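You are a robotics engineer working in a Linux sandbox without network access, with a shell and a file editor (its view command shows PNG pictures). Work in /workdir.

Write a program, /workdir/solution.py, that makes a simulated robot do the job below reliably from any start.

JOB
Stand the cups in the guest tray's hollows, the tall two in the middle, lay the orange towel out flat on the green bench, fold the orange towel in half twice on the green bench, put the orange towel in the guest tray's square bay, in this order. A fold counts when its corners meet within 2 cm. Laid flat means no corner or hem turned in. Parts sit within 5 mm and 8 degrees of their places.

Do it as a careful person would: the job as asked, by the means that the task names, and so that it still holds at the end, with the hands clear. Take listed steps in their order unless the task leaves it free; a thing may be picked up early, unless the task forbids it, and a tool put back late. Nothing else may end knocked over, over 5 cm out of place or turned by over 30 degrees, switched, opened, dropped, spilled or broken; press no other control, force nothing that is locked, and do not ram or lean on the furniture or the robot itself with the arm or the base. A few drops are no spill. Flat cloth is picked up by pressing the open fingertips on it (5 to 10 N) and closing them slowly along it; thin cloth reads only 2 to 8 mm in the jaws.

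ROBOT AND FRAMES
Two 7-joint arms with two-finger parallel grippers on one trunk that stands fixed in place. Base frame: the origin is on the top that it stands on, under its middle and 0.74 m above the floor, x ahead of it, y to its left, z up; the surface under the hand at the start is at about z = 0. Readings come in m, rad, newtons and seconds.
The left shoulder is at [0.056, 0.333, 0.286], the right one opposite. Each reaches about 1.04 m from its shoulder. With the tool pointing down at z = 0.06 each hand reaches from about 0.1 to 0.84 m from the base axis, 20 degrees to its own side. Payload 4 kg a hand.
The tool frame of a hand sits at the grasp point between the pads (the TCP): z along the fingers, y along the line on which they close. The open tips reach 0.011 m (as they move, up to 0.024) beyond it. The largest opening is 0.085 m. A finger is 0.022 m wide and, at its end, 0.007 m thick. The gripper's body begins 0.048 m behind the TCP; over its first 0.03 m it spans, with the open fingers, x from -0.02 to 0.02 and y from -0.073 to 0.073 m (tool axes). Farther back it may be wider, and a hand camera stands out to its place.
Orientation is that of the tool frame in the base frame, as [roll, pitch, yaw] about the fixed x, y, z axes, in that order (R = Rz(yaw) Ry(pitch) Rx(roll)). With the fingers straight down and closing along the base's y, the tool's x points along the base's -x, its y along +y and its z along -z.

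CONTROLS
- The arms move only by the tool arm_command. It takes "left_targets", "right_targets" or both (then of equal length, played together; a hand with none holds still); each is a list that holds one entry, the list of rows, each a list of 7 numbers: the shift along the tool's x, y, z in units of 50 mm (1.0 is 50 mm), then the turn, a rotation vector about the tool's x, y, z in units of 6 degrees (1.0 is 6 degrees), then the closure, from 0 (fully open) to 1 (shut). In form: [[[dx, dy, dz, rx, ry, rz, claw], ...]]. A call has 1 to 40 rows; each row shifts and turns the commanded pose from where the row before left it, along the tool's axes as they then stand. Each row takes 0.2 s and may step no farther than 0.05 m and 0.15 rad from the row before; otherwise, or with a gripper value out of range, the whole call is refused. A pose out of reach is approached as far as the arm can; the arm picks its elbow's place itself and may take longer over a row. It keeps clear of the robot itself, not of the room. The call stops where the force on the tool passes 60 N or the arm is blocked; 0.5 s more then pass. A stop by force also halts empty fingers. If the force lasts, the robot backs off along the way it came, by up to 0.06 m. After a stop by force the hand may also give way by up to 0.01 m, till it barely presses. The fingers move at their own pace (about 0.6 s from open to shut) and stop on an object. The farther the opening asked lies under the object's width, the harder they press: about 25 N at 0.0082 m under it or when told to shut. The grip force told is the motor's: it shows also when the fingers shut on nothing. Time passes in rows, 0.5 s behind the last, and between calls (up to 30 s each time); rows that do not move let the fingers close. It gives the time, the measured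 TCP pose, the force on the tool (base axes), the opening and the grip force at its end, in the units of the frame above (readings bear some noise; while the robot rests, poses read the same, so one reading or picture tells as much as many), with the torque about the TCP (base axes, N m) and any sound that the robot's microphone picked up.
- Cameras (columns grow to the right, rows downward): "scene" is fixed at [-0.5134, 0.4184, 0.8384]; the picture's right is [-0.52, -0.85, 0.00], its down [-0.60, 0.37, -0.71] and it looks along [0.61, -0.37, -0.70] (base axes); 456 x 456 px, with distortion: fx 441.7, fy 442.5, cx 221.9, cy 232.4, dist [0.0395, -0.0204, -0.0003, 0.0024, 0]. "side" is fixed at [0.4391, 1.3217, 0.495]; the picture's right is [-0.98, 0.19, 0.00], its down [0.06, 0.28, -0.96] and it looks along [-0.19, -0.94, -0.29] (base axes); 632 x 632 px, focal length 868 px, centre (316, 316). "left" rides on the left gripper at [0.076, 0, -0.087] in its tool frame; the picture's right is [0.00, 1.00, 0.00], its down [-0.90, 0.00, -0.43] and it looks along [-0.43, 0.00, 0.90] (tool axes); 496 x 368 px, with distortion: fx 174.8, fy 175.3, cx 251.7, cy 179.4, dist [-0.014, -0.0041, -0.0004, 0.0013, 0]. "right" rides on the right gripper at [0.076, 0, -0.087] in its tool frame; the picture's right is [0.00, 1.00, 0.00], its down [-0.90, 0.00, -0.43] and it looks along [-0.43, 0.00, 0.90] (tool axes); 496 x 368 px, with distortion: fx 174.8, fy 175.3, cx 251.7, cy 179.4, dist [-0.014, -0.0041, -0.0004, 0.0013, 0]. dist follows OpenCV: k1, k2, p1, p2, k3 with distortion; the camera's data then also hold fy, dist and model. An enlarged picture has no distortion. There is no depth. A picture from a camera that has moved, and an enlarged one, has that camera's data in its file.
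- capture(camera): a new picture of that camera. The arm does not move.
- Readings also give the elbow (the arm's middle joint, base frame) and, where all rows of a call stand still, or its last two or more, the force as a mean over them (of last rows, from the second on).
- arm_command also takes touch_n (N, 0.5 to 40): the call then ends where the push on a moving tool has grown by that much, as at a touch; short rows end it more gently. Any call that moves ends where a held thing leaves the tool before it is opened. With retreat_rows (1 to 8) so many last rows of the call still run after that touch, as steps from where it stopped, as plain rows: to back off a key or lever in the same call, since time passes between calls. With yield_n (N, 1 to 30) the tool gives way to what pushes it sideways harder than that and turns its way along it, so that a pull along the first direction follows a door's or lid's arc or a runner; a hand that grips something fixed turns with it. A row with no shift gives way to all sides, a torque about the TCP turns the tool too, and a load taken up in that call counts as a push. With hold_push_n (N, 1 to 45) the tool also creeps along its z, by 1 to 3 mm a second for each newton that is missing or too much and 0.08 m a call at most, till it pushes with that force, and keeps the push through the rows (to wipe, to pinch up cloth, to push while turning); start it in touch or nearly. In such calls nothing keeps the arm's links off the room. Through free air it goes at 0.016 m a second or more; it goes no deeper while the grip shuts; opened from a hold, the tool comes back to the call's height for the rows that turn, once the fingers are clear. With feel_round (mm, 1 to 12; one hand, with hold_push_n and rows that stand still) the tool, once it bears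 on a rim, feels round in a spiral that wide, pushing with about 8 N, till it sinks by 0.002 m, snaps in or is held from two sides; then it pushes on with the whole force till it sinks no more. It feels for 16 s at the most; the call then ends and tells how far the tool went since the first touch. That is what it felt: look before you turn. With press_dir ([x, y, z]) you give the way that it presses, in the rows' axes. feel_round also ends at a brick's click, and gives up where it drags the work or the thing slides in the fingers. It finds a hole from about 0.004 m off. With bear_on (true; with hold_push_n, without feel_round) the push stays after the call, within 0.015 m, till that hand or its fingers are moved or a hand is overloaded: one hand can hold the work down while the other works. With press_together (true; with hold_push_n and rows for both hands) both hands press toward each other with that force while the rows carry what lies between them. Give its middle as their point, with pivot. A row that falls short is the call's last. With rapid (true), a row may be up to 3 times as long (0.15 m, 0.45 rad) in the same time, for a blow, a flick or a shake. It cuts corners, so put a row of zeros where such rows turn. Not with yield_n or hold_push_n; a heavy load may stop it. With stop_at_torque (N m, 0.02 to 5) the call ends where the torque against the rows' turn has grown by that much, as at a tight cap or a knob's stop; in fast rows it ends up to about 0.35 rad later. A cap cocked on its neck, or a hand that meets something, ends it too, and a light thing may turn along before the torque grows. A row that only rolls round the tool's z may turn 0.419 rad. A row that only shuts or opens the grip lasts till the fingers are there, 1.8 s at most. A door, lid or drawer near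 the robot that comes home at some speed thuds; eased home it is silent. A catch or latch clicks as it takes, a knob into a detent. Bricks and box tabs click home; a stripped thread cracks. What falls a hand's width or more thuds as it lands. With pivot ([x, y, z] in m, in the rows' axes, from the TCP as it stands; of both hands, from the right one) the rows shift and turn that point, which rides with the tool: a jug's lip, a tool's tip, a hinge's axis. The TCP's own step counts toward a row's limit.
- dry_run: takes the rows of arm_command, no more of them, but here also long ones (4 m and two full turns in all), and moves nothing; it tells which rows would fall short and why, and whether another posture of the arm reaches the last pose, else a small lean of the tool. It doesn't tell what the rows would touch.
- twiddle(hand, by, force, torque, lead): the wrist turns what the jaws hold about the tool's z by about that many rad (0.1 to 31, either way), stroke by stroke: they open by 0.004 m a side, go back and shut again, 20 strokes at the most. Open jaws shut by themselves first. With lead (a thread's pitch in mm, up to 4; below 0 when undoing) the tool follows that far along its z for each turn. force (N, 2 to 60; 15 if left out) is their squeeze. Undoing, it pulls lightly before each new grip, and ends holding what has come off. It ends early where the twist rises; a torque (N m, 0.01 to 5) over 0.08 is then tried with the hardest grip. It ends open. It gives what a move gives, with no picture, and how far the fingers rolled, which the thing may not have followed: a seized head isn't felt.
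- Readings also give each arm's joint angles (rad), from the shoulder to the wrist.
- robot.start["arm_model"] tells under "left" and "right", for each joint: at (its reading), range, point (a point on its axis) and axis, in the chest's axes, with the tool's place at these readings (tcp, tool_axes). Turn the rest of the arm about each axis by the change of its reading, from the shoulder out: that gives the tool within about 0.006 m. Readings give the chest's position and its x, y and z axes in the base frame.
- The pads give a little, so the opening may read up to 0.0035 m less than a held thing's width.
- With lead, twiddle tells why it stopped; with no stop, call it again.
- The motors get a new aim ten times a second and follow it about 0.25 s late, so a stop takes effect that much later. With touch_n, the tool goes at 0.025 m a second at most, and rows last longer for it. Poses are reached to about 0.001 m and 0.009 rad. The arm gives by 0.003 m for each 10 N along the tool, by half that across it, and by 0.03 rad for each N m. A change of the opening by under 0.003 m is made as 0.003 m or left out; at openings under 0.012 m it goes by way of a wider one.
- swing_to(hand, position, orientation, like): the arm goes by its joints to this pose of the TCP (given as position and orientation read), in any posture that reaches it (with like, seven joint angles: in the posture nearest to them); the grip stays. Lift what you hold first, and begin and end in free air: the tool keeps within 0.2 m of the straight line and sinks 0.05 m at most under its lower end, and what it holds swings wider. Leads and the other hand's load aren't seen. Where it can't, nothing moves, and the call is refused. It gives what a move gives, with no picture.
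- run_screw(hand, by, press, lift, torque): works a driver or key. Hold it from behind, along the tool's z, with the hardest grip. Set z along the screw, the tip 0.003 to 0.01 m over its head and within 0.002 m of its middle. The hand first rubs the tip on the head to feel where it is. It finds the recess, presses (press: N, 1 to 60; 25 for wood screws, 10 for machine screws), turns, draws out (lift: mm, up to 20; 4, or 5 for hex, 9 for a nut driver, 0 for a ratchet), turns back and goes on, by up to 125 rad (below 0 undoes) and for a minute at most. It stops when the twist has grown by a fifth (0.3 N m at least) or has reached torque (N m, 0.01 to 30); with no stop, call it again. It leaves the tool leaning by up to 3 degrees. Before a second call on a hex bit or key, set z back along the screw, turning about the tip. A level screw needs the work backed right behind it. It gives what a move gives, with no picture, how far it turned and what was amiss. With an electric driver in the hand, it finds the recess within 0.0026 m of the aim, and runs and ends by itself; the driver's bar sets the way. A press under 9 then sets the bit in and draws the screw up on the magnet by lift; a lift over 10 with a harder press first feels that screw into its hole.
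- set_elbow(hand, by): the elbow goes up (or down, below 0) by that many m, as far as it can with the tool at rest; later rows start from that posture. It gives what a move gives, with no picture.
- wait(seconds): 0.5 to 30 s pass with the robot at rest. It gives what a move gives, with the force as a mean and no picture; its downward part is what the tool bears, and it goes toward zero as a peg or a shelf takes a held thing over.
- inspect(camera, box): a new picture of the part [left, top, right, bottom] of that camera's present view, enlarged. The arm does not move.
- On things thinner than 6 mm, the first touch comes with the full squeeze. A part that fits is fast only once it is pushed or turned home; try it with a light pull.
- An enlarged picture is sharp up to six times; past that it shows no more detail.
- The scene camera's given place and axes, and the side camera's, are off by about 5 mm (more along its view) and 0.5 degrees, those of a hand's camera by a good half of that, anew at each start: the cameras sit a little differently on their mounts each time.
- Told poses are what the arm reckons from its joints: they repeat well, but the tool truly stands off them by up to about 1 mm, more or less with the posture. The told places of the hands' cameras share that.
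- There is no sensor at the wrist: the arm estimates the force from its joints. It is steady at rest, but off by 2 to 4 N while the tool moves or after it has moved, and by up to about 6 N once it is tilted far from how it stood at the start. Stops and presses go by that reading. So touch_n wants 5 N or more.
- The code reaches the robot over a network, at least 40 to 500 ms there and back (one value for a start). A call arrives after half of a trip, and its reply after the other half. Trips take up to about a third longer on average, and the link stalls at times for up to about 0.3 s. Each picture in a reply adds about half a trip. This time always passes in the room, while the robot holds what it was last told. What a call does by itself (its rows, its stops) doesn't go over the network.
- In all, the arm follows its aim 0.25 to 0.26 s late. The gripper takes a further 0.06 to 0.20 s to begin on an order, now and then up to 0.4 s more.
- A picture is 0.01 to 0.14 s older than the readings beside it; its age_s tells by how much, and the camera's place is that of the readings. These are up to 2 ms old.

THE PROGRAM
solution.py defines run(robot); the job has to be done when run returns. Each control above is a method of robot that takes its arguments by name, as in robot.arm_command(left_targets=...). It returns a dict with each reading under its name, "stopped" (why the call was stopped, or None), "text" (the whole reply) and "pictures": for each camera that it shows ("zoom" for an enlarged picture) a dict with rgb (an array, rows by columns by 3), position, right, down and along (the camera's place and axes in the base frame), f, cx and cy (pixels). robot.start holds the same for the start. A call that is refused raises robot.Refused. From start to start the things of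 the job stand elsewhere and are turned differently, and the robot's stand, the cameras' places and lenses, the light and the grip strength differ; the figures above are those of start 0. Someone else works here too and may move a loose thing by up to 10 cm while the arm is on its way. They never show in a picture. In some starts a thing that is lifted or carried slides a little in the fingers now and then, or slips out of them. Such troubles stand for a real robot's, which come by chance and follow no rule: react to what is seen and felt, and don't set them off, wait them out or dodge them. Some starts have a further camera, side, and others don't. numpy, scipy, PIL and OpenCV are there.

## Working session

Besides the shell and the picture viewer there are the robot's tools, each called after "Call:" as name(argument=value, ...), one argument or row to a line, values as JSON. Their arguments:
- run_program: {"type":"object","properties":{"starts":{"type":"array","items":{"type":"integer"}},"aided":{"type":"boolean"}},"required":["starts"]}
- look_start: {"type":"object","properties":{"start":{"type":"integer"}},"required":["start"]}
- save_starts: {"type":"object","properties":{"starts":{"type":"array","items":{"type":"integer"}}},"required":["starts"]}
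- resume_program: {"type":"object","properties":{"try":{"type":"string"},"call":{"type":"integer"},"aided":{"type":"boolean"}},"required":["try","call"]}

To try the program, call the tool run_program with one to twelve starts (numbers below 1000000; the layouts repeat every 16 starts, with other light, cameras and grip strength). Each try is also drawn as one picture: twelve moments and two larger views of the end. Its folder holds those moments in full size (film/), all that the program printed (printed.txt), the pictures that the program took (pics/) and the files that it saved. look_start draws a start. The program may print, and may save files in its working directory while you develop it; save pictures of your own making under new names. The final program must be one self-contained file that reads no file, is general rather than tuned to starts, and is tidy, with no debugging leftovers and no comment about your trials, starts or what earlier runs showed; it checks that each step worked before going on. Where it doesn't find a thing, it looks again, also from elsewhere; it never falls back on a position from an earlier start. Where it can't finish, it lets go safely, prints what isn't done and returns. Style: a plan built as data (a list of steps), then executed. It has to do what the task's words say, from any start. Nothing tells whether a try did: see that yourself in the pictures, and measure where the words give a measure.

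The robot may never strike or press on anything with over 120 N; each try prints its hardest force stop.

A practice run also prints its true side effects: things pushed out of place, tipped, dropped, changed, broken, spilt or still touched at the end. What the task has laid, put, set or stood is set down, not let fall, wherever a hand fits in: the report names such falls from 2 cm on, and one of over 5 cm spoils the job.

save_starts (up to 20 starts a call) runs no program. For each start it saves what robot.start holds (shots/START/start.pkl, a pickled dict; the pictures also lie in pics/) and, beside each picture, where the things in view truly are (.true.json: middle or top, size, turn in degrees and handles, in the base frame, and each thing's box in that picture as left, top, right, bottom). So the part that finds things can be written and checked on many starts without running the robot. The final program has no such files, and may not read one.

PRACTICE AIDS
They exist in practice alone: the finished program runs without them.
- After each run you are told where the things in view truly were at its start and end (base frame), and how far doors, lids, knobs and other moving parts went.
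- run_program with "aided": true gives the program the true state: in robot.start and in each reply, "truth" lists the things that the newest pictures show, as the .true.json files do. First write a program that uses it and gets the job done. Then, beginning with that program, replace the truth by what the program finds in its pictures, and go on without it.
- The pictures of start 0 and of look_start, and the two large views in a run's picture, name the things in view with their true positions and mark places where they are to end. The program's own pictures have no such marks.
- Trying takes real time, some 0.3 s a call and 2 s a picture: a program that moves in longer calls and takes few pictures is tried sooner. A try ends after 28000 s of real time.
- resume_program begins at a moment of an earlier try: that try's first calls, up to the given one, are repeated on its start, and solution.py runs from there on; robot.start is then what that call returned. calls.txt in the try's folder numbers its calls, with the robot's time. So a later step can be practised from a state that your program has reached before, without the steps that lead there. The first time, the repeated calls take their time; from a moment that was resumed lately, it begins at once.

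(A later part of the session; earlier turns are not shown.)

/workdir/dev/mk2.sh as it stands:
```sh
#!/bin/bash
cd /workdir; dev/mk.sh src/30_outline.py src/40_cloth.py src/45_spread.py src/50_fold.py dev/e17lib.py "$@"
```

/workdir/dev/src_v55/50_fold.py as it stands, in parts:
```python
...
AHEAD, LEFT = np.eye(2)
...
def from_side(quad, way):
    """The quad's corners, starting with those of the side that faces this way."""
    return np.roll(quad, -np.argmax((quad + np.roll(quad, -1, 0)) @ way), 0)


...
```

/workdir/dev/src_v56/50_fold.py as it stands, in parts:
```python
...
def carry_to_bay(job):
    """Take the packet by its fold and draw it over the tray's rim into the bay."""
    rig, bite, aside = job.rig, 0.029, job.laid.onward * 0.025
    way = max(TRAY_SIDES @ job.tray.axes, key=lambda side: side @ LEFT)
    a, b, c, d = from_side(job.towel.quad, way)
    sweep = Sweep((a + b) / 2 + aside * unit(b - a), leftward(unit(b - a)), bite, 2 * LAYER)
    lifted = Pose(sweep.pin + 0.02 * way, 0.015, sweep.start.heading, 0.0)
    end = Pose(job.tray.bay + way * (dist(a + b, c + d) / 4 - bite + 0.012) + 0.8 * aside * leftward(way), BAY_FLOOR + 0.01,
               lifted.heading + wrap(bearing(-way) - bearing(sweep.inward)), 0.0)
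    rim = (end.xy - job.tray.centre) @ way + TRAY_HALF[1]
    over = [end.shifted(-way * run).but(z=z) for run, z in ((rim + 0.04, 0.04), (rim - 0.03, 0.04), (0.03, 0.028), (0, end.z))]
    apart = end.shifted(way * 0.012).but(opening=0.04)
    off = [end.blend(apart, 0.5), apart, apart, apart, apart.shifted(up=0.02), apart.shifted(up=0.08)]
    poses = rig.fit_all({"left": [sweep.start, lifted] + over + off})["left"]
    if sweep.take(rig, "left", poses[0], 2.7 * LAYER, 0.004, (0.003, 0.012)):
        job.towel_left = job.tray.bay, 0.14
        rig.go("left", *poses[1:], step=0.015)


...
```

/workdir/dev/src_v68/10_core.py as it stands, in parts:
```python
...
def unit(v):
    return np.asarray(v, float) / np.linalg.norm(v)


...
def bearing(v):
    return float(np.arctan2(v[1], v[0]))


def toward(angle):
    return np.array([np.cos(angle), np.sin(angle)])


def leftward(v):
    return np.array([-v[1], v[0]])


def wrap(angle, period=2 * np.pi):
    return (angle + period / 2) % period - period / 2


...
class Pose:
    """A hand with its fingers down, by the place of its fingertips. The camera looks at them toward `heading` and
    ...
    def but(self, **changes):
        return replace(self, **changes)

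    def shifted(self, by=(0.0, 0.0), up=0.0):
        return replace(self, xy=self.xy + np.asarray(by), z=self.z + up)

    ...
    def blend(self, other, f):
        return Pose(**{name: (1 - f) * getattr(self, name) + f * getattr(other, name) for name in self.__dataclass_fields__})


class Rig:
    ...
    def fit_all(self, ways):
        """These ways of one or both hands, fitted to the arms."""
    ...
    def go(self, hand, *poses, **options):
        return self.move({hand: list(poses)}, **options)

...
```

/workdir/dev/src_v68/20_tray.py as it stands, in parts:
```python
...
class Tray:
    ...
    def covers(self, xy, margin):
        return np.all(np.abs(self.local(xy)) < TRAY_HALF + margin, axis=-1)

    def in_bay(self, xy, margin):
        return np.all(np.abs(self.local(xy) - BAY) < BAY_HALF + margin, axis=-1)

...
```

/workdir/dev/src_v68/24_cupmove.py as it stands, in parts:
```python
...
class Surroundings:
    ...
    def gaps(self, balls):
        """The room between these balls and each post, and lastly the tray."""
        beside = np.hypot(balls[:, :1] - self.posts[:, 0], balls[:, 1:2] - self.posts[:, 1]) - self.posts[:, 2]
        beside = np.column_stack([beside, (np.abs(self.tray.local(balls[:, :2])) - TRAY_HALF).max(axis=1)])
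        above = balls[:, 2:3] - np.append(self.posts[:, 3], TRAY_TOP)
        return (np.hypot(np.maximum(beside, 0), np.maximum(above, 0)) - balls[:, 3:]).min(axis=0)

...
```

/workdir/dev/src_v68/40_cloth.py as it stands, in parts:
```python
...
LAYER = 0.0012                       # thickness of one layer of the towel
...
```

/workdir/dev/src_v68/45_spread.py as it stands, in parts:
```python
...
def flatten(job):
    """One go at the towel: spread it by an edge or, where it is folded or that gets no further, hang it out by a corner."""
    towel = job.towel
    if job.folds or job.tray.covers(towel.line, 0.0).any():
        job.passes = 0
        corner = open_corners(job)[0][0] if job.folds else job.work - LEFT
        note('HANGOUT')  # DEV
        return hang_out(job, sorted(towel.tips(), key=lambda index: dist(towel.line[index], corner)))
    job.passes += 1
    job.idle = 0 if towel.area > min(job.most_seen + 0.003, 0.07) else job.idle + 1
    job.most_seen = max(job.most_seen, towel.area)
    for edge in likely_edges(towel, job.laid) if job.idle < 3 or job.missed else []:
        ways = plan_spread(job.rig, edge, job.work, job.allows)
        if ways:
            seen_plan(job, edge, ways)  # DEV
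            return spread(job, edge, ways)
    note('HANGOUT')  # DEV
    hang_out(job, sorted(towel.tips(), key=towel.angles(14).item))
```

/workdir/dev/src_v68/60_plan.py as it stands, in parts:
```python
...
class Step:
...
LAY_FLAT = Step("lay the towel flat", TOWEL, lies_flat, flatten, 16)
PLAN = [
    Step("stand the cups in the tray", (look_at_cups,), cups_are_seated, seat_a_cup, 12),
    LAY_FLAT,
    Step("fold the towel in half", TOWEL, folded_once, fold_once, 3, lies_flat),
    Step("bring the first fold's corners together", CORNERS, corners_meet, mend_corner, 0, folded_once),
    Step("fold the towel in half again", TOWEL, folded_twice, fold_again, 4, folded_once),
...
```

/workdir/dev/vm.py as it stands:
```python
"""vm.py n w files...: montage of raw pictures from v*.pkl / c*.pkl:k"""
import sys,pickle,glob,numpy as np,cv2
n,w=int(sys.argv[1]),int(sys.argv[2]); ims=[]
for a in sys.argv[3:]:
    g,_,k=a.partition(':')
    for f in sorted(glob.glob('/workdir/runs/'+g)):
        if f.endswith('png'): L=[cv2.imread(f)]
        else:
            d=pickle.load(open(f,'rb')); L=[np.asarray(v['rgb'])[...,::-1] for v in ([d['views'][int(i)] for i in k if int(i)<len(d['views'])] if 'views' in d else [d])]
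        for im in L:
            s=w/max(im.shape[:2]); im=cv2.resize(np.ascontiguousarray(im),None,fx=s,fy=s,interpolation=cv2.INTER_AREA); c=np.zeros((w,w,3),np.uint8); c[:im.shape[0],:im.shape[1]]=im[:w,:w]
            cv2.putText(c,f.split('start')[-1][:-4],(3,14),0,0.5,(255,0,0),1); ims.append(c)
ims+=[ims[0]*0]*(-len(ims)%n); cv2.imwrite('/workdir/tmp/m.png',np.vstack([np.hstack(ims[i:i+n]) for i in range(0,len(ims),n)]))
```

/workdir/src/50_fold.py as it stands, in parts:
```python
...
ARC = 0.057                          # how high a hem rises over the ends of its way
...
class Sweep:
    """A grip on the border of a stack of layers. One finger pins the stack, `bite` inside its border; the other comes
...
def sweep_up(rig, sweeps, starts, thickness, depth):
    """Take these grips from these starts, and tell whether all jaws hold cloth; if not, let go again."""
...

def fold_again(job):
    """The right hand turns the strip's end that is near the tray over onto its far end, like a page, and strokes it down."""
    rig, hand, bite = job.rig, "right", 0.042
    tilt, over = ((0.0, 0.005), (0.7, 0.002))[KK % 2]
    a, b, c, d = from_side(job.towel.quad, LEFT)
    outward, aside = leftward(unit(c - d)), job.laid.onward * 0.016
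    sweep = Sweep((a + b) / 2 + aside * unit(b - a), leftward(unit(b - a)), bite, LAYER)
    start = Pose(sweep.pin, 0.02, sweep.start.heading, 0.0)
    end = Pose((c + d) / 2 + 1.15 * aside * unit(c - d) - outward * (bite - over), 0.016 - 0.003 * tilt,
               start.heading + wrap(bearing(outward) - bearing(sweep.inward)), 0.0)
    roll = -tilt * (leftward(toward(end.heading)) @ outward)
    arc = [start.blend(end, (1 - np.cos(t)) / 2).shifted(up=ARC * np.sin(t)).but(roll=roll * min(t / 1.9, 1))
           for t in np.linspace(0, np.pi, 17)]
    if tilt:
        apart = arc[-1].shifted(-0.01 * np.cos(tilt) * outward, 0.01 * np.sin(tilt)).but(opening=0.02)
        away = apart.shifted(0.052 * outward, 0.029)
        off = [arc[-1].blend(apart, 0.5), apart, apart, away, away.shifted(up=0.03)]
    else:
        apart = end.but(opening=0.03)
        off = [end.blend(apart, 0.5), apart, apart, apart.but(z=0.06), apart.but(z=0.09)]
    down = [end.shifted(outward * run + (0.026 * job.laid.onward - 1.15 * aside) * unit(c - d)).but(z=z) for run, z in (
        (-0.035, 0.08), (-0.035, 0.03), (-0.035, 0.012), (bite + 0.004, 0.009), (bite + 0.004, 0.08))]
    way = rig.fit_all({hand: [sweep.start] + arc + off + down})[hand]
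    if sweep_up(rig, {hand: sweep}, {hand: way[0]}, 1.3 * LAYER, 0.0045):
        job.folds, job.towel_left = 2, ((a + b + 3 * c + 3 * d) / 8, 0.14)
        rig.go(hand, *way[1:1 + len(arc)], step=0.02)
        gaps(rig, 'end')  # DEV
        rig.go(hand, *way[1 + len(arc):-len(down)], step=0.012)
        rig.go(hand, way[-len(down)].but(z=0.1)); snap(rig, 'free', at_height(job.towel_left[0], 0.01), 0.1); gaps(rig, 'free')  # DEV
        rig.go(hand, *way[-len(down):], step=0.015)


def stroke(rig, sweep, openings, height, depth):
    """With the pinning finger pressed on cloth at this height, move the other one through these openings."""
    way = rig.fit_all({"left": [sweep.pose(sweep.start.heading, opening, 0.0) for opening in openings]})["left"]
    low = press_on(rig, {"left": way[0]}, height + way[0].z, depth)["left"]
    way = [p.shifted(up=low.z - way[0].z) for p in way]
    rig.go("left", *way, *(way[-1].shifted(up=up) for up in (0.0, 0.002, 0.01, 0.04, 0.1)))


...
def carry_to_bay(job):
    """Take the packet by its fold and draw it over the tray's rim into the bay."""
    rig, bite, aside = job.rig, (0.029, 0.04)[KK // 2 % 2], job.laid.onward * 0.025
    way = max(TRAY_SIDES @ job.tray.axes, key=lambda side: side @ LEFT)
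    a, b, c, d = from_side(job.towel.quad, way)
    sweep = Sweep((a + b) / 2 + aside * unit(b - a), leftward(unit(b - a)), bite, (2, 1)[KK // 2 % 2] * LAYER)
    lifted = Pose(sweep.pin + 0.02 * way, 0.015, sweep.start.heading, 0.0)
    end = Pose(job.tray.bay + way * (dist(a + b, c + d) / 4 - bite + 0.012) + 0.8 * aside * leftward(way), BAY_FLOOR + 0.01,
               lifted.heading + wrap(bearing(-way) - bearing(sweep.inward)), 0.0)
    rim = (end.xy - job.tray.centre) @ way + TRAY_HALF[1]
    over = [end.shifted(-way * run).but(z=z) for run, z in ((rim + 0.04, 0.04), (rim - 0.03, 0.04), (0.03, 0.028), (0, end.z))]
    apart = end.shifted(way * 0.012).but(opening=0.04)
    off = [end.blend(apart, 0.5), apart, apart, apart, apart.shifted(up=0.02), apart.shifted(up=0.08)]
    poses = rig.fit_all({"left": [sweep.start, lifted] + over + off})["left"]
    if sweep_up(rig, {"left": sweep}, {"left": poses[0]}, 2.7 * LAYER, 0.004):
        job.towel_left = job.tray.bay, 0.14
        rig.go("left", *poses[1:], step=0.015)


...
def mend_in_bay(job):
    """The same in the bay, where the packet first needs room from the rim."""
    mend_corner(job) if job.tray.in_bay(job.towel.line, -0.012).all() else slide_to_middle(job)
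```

View /workdir/tmp/m2.png

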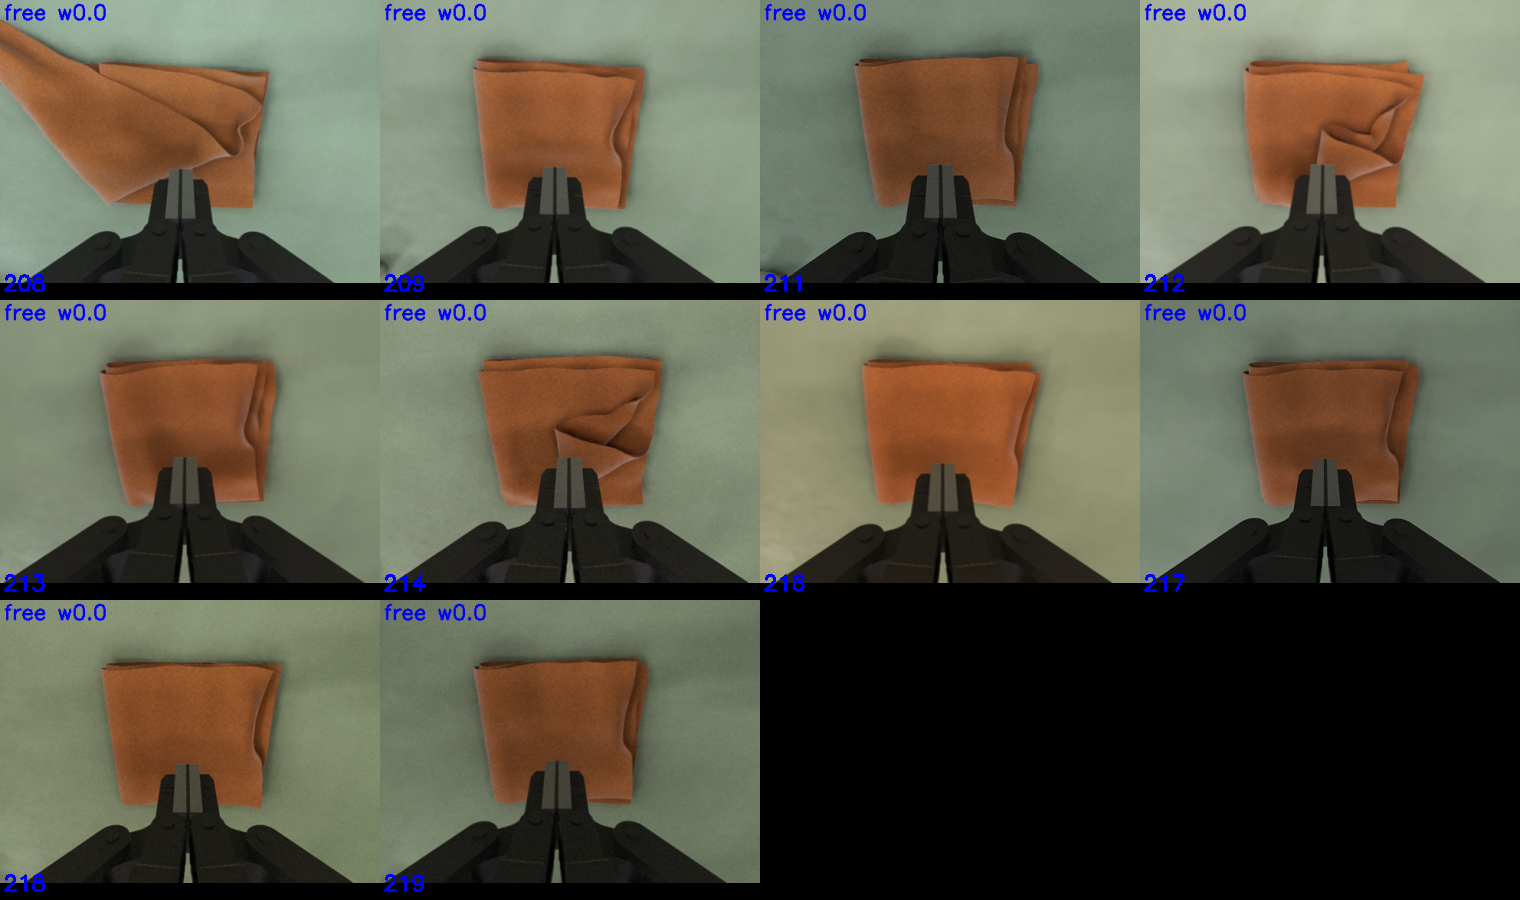

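View /workdir/tmp/m.png

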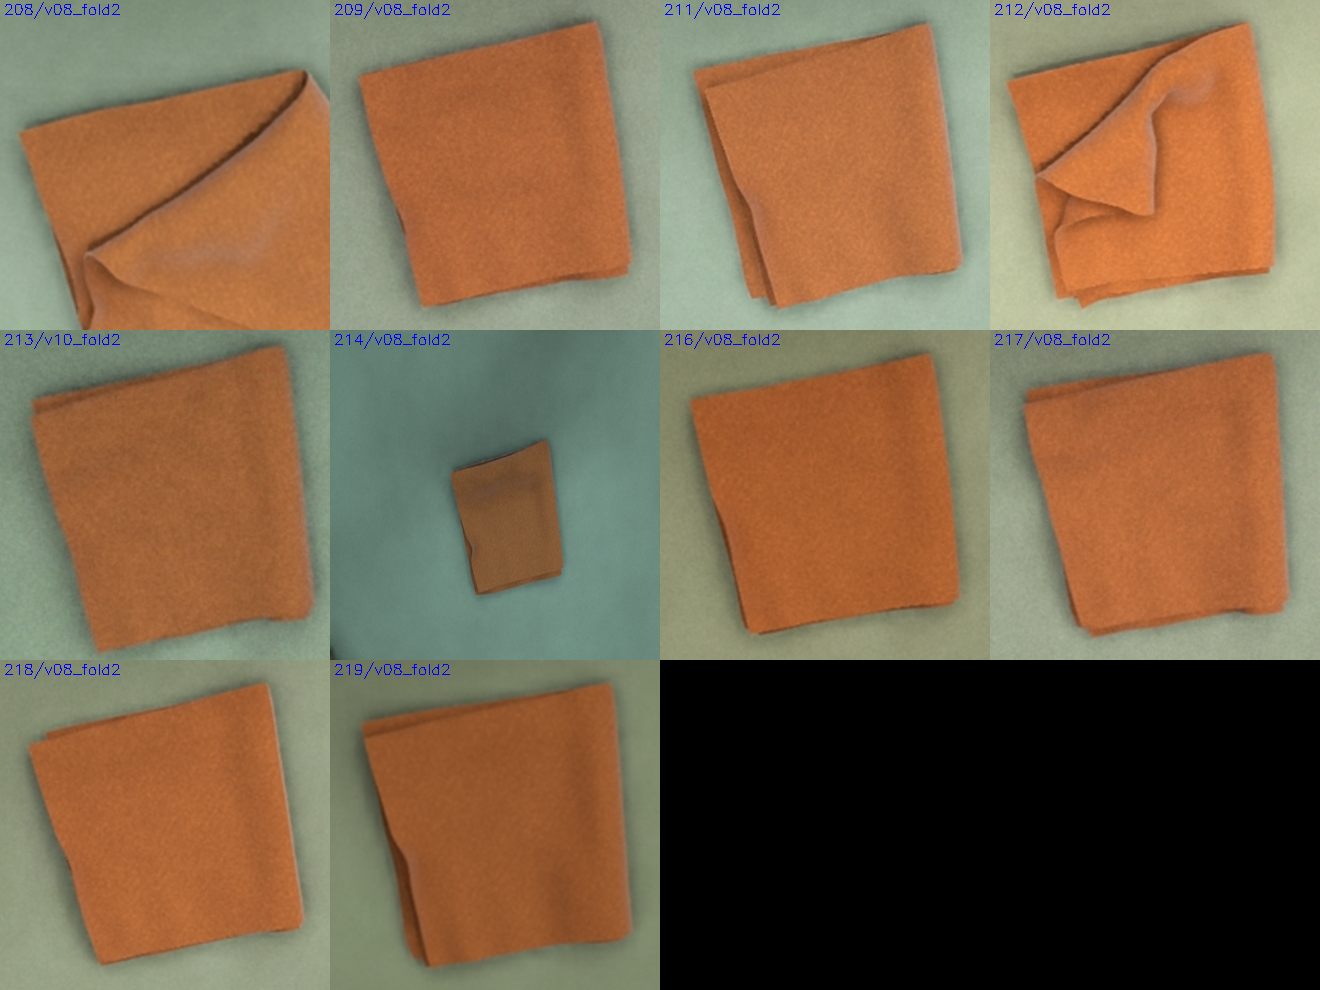

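```bash
cd /workdir; python3 dev/vm.py 6 300 '069_start210/v*_s.pkl' '069_start215/v*_s.pkl' '069_start213/v*_s.pkl'; for k in 210 215; do grep -E "^(AREA|TROUB|EDGE|HELD|VAR|HANG|SPAN|TOWEL hang)" runs/069_start$k/log.txt | cut -c1-130; echo; done; python3 - <<'E'
import glob,collections
c=collections.defaultdict(list)
for r in ('056','063','064','068','069'):
    for d in glob.glob(f'/workdir/runs/{r}*'):
        n=0
        for l in open(d+'/log.txt'):
            if l.startswith('AREA'): n+=1
            if l.startswith('DONE lay'): break
        else: n+=100
        c[int(d.split('start')[1])%16].append(n-1)
for k in sorted(c): print(k,c[k])
E
```

```text
AREA 0.0164 [0.2246, 0.0612, 0.0712, 0.171] [0.0769, 0.025, 0.027, 0.0401] 0.23
EDGE False 0.0241 {'left': Pose(xy=array([ 0.44647371, -0.12993295]), z=0.0, heading=np.float64(-0.26488480532396536), opening=0.0
HELD [0.0033, 0.0007]
TOWEL hang [[0.293, -0.001, 0.031], [0.333, -0.1, 0.001], [0.299, 0.005, 0.047], [0.322, -0.035, 0.226]] 0.12 0.254
AREA 0.024 [0.1754, 0.0901, 0.213, 0.1402] [0.054, 0.0451, 0.0376, 0.0151] 0.33
EDGE False 0.0645 {'left': Pose(xy=array([ 0.52680342, -0.02118937]), z=0.0, heading=np.float64(-0.5014275919196203), opening=0.03
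HELD [0.0037, 0.0033]
TOWEL hang [[0.47, -0.061, 0.145], [0.595, -0.186, 0.309], [0.525, -0.155, 0.232], [0.59, 0.04, 0.291]] 0.35 0.326
SPAN 0.2463
AREA 0.0358 [0.1447, 0.0726, 0.2896, 0.2184] [0.0544, 0.0104, 0.0384, 0.0192] 0.47
EDGE False 0.0479 {'left': Pose(xy=array([ 0.14573403, -0.06765002]), z=0.0, heading=np.float64(0.6015014125825435), opening=0.035
HELD [0.0022, 0.0022]
TOWEL hang [[0.587, 0.016, 0.292], [0.597, -0.154, 0.293], [0.561, -0.082, 0.293], [0.674, -0.002, 0.088]] 0.24 0.318
SPAN 0.1931
AREA 0.0452 [0.0509, 0.2992, 0.2528, 0.2566] [0.0317, 0.0409, -0.003, 0.0066] 0.59
EDGE True 0.0493 {'left': Pose(xy=array([0.27631738, 0.03559923]), z=0.0, heading=1.2502343117081178, opening=0.035, lean=np.float
HELD [0.0022, 0.0037]
TOWEL hang [[0.247, 0.016, 0.293], [0.211, 0.007, 0.103], [0.203, -0.044, 0.124], [0.248, -0.169, 0.318]] 0.2 0.326
AREA 0.0574 [0.173, 0.2597, 0.2352, 0.2526] [0.0453, -0.0001, -0.0066, 0.0123] 0.75
EDGE False 0.0701 {'left': Pose(xy=array([0.5669373, 0.0291251]), z=0.0, heading=np.float64(0.30375180214564496), opening=0.035, l
HELD [0.0, 0.0033]
AREA 0.0582 [0.1698, 0.2686, 0.2426, 0.2502] [0.0435, -0.0002, -0.0112, 0.0113] 0.76

AREA 0.0186 [0.0561, 0.161, 0.1535, 0.1892] [0.0154, 0.0383, 0.0311, 0.0089] 0.25
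EDGE False 0.0264 {'left': Pose(xy=array([ 0.49101094, -0.29825095]), z=0.0, heading=np.float64(2.012464580489497), opening=0.035,
HELD [0.0048, 0.002]
TOWEL hang [[0.16, 0.054, 0.143], [0.221, -0.161, 0.067], [0.231, -0.157, 0.286], [0.205, 0.002, 0.292]] 0.2 0.324
SPAN 0.205
AREA 0.0561 [0.2255, 0.2578, 0.1719, 0.2654] [0.0022, 0.0118, 0.0519, -0.0131] 0.73
HANGOUT
HELD [0.0024]
AREA 0.0268 [0.3111, 0.0497, 0.2512, 0.1035] [0.0185, 0.0088, 0.0315, 0.0046] 0.38
EDGE False 0.0606 {'left': Pose(xy=array([ 0.36085972, -0.01612165]), z=0.0, heading=np.float64(1.4897490946151983), opening=0.035
HELD [0.0024, 0.0024]
TOWEL hang [[0.285, 0.078, 0.215], [0.235, -0.118, 0.083], [0.218, -0.195, 0.292], [0.204, 0.008, 0.22]] 0.19 0.321
SPAN 0.2582
AREA 0.0458 [0.2323, 0.3076, 0.0912, 0.2594] [0.0053, 0.0107, 0.0168, 0.024] 0.59
HANGOUT
HELD [0.002]
AREA 0.0268 [0.2775, 0.0675, 0.2835, 0.0815] [0.0503, 0.0525, 0.0113, 0.0112] 0.37
EDGE False 0.0506 {'left': Pose(xy=array([ 0.35105299, -0.02687278]), z=0.0, heading=np.float64(1.3420901913983991), opening=0.035
HELD [0.002, 0.0008]
TOWEL hang [[0.284, 0.088, 0.233], [0.215, -0.111, 0.077], [0.242, -0.21, 0.277], [0.207, -0.004, 0.185]] 0.18 0.311
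AREA 0.0232 [0.105, 0.2347, 0.0328, 0.2556] [0.0314, 0.0093, 0.0284, 0.036] 0.32

0 [2, 2, 2, 3, 2]
1 [3, 2, 4, 2, 2]
2 [2, 4, 2, 2, 105]
3 [2, 2, 2, 2, 2]
4 [2, 2, 2, 2]
5 [3, 3, 7, 3]
6 [2, 2, 2, 2]
7 [2, 2, 4, 105]
8 [2, 2, 2]
9 [2, 2, 2]
10 [2, 2, 2]
11 [2, 2, 2]
12 [2, 116, 6]
13 [2, 2, 2]
14 [2, 2, 2]
15 [2, 2, 2]
```

View /workdir/tmp/m.png

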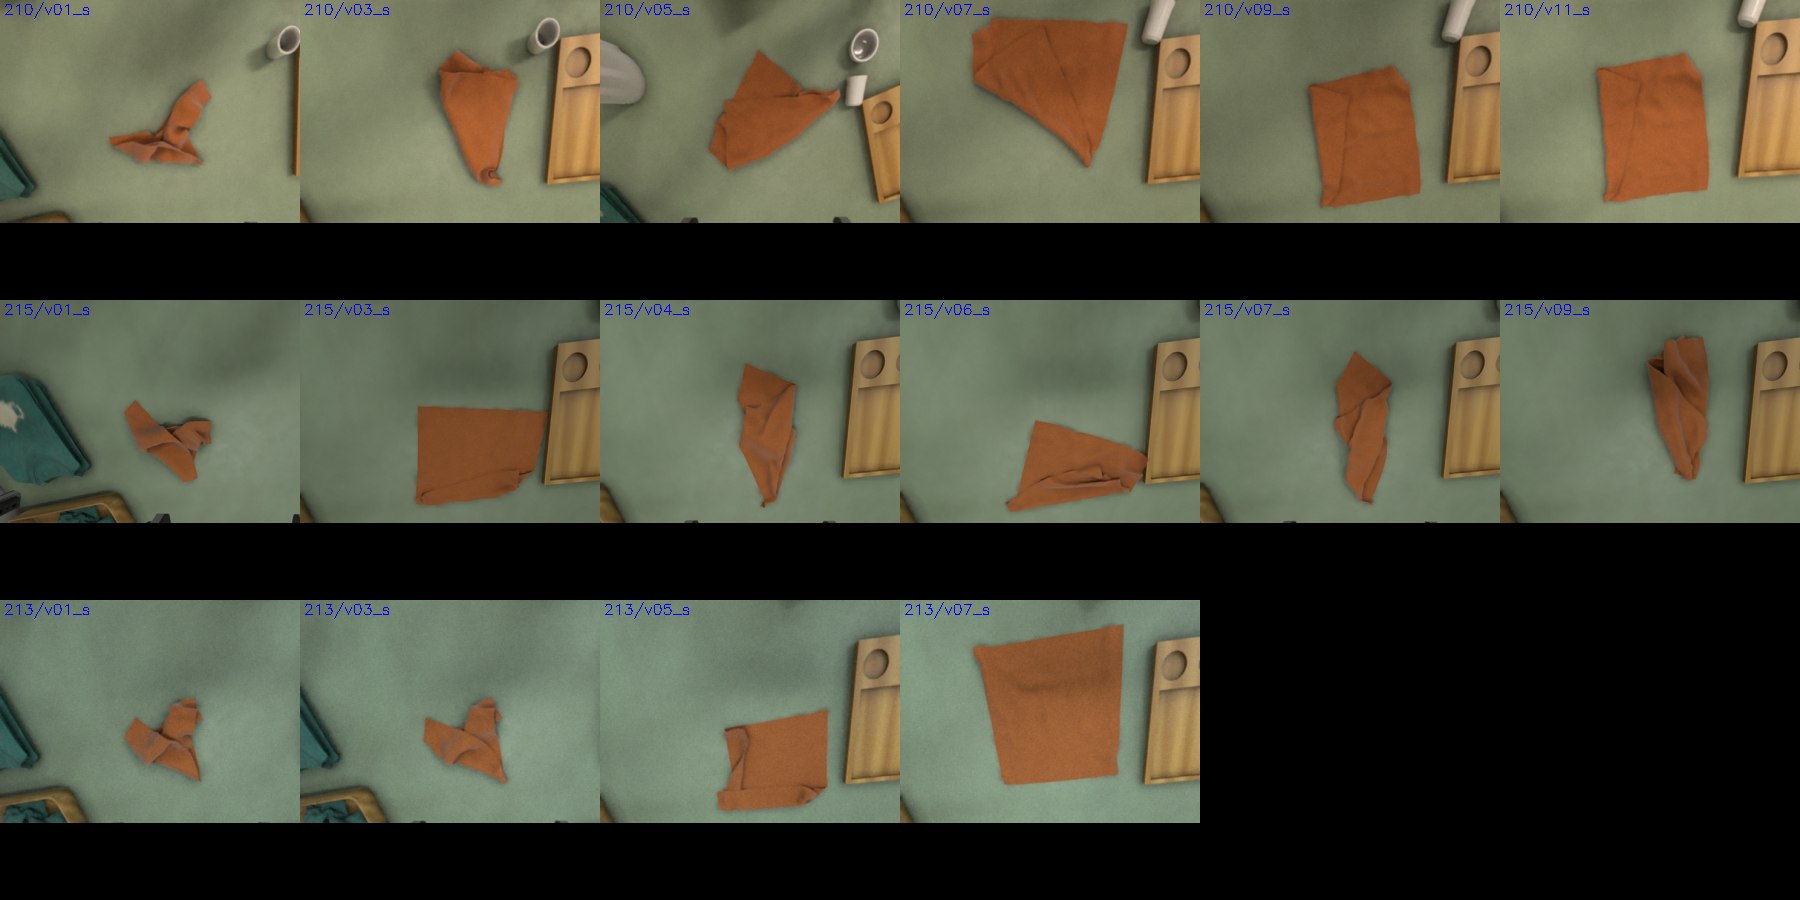

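```bash
cd /workdir; python3 - <<'E'
p='src/50_fold.py'; s=open(p).read()
i=s.index('def fold_again'); j=s.index('def stroke(')
s=s[:i]+'''def fold_again(job):
    """The right hand turns the strip's end that is near the tray over onto its far end, like a page, and strokes it down."""
    rig, hand, bite, tilt = job.rig, "right", 0.042, 0.7
    a, b, c, d = from_side(job.towel.quad, LEFT)
    outward, to_hems = leftward(unit(c - d)), job.laid.onward * unit(c - d)
    sweep = Sweep((a + b) / 2 + 0.016 * job.laid.onward * unit(b - a), leftward(unit(b - a)), bite, LAYER)
    start = Pose(sweep.pin, 0.02, sweep.start.heading, 0.0)
    end = Pose((c + d) / 2 + 0.013 * to_hems - 0.028 * outward, 0.014, start.heading + wrap(bearing(outward) - bearing(sweep.inward)), 0.0)
    roll = -tilt * (leftward(toward(end.heading)) @ outward)
    arc = [start.blend(end, (1 - np.cos(t)) / 2).shifted(up=ARC * np.sin(t)).but(roll=roll * min(t / 1.9, 1))
           for t in np.linspace(0, np.pi, 17)]
    apart = arc[-1].shifted(-0.01 * np.cos(tilt) * outward, 0.01 * np.sin(tilt)).but(opening=0.02)
    off = [arc[-1].blend(apart, 0.5), apart, apart] + [apart.shifted(0.052 * outward, up) for up in (0.029, 0.06)]
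    aside, z0, z1 = ((0.012, 0.012, 0.009), (0.006, 0.009, 0.007))[KK % 2]
    down = [end.shifted(outward * run + aside * to_hems).but(z=z) for run, z in (
        (-0.04, 0.08), (-0.04, 0.03), (-0.04, z0), (0.042, z1), (0.042, 0.08))]
    way = rig.fit_all({hand: [sweep.start] + arc + off + down})[hand]
    if sweep_up(rig, {hand: sweep}, {hand: way[0]}, 1.3 * LAYER, 0.0045):
        job.folds, job.towel_left = 2, ((a + b + 3 * c + 3 * d) / 8, 0.14)
        rig.go(hand, *way[1:1 + len(arc)], step=0.02)
        gaps(rig, 'end')  # DEV
        rig.go(hand, *way[1 + len(arc):-len(down)], step=0.012)
        gaps(rig, 'free')  # DEV
        rig.go(hand, *way[-len(down):], step=0.015)


'''+s[j:]
s=s.replace("(0.029, 0.04)[KK // 2 % 2]","(0.029, 0.021)[KK // 2 % 2]").replace("(2, 1)[KK // 2 % 2] * LAYER","2 * LAYER")
s=s.replace("in_bay(job.towel.line, -0.012)","in_bay(job.towel.line, -0.008)")
open(p,'w').write(s)
p='src/45_spread.py'; s=open(p).read()
s=s.replace("if job.folds or job.tray.covers(towel.line, 0.0).any():","if job.folds or job.tray.covers(towel.line, 0.0).mean() > 0.25:")
open(p,'w').write(s)
E
cat src/20_tray.py | sed -n 1,60p
cat > dev/short.py <<'E'

PLAN[0]=Step("tray",(look_at_bay,),lambda job:True,None,0); PLAN.pop(); PLAN.pop()
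PLAN[1]=LAY_FLAT=replace(LAY_FLAT,tries=5)
PLAN[:]=[replace(s,tries=min(s.tries,1)) if s.done is corners_meet else s for s in PLAN]
PLAN.pop(3)
E
dev/mk3.sh dev/xlib.py; python3 dev/fk10.py; python3 dev/fk9.py | cut -c1-100; dev/mk3.sh dev/xlib.py dev/short.py
```

```text
# ---------------------------------------------------------------- seeing the tray

TRAY_HALF = np.array([0.132, 0.122])
TRAY_SIDES = np.array([[1.0, 0], [0, 1], [-1, 0], [0, -1]])
TRAY_TOP, HOLLOW_FLOOR, BAY_FLOOR = 0.018, 0.01, 0.006
BAY, BAY_HALF = np.array([0.032, 0.0]), np.array([0.09, 0.11])
HOLLOWS = ((-0.094, -0.027, 0.0175), (-0.094, 0.027, 0.0175), (-0.094, -0.088, 0.0225), (-0.094, 0.088, 0.0225))  # x, y, radius


@dataclass(frozen=True)
class Tray:
    """The tray, by its middle and the direction from its hollows to its bay."""
    centre: np.ndarray
    yaw: float

    @property
    def axes(self):
        return np.array([toward(self.yaw), leftward(toward(self.yaw))])

    @property
    def bay(self):
        return self.place(BAY)

    def place(self, local):
        return self.centre + np.asarray(local) @ self.axes

    def local(self, xy):
        return (xy - self.centre) @ self.axes.T

    def covers(self, xy, margin):
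        return np.all(np.abs(self.local(xy)) < TRAY_HALF + margin, axis=-1)

    def in_bay(self, xy, margin):
        return np.all(np.abs(self.local(xy) - BAY) < BAY_HALF + margin, axis=-1)

    def floor(self, xy):
        """The height at which a cup would stand at this place."""
        if min(dist(self.local(xy), hollow[:2]) for hollow in HOLLOWS) < 0.006:
            return HOLLOW_FLOOR
        return BAY_FLOOR if self.in_bay(xy, -0.01) else TRAY_TOP if self.covers(xy, 0.0) else 0.0


def spot_tray(picture, centre):
    """The wooden rectangle of the tray's size on the green bench, roughly; or None."""
    view = TopView(picture, centre, 0.48, TRAY_TOP, 0.004)
    wood = view.seen & (view.red > 0.2) & (view.red < 0.46) & (view.yellow > 0.1)
    offsets, best = view.cell * (np.stack(np.indices((101, 101)), axis=-1) - 50), (0.55, None)
    for yaw in np.radians(range(0, 180, 3)):
        covers = Tray(np.zeros(2), yaw).covers
        rim, round_it = covers(offsets, 0) & ~covers(offsets, -0.016), covers(offsets, 0.02) & ~covers(offsets, 0.004)
        score = cv2.filter2D(np.float32(wood), -1, np.float32(rim / rim.sum() - round_it / round_it.sum()), borderType=cv2.BORDER_CONSTANT)
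        if score.max() > best[0]:
            best = score.max(), Tray(view.grid.reshape(-1, 2)[score.argmax()], yaw)
    return best[1]


def tray_border(picture, tray, search):
    """Where wood meets bench near the tray's sides in an enlarged picture, as rows of column, row, height and side."""
    rows, out = [], np.arange(-search - 0.004, search + 0.004, 0.0004)
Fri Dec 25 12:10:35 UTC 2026
10 -1 ['HELD [0.004]'] 27.499999999999996
0 1 ['HELD [0.004]'] 27.5
9 -1 ['HELD [0.004]'] 27.900000000000002
9 1 ['HELD [0.004]'] 27.900000000000002
6 1 ['HELD [0.004]'] 27.499999999999996
6 -1 ['HELD [0.004]'] 27.499999999999996
11 -1 ['HELD [0.004]'] 28.100000000000005
1 1 ['HELD [0.004]'] 27.7
3 -1 ['HELD [0.004]'] 27.5
10 -1 ['4', '4', '4', '4'] [] [] 202.5000000000001
0 1 ['4', '2', '4', '4'] [] [] 216.80000000000007
9 -1 ['4', '4', '4', '4'] [] [] 214.40000000000012
9 1 ['4', '4', '4', '4'] [] [] 224.2000000000001
6 1 ['4', '2', '4', '4'] [] [] 214.30000000000015
6 -1 ['4', '4', '4', '4'] [] [] 206.70000000000016
11 -1 ['4', '4', '4', '4'] [] [] 207.60000000000016
1 1 ['4', '2', '4', '4'] [] [] 212.20000000000016
3 -1 ['4', '4', '4', '4'] [] [] 217.90000000000015
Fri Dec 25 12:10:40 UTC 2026
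```

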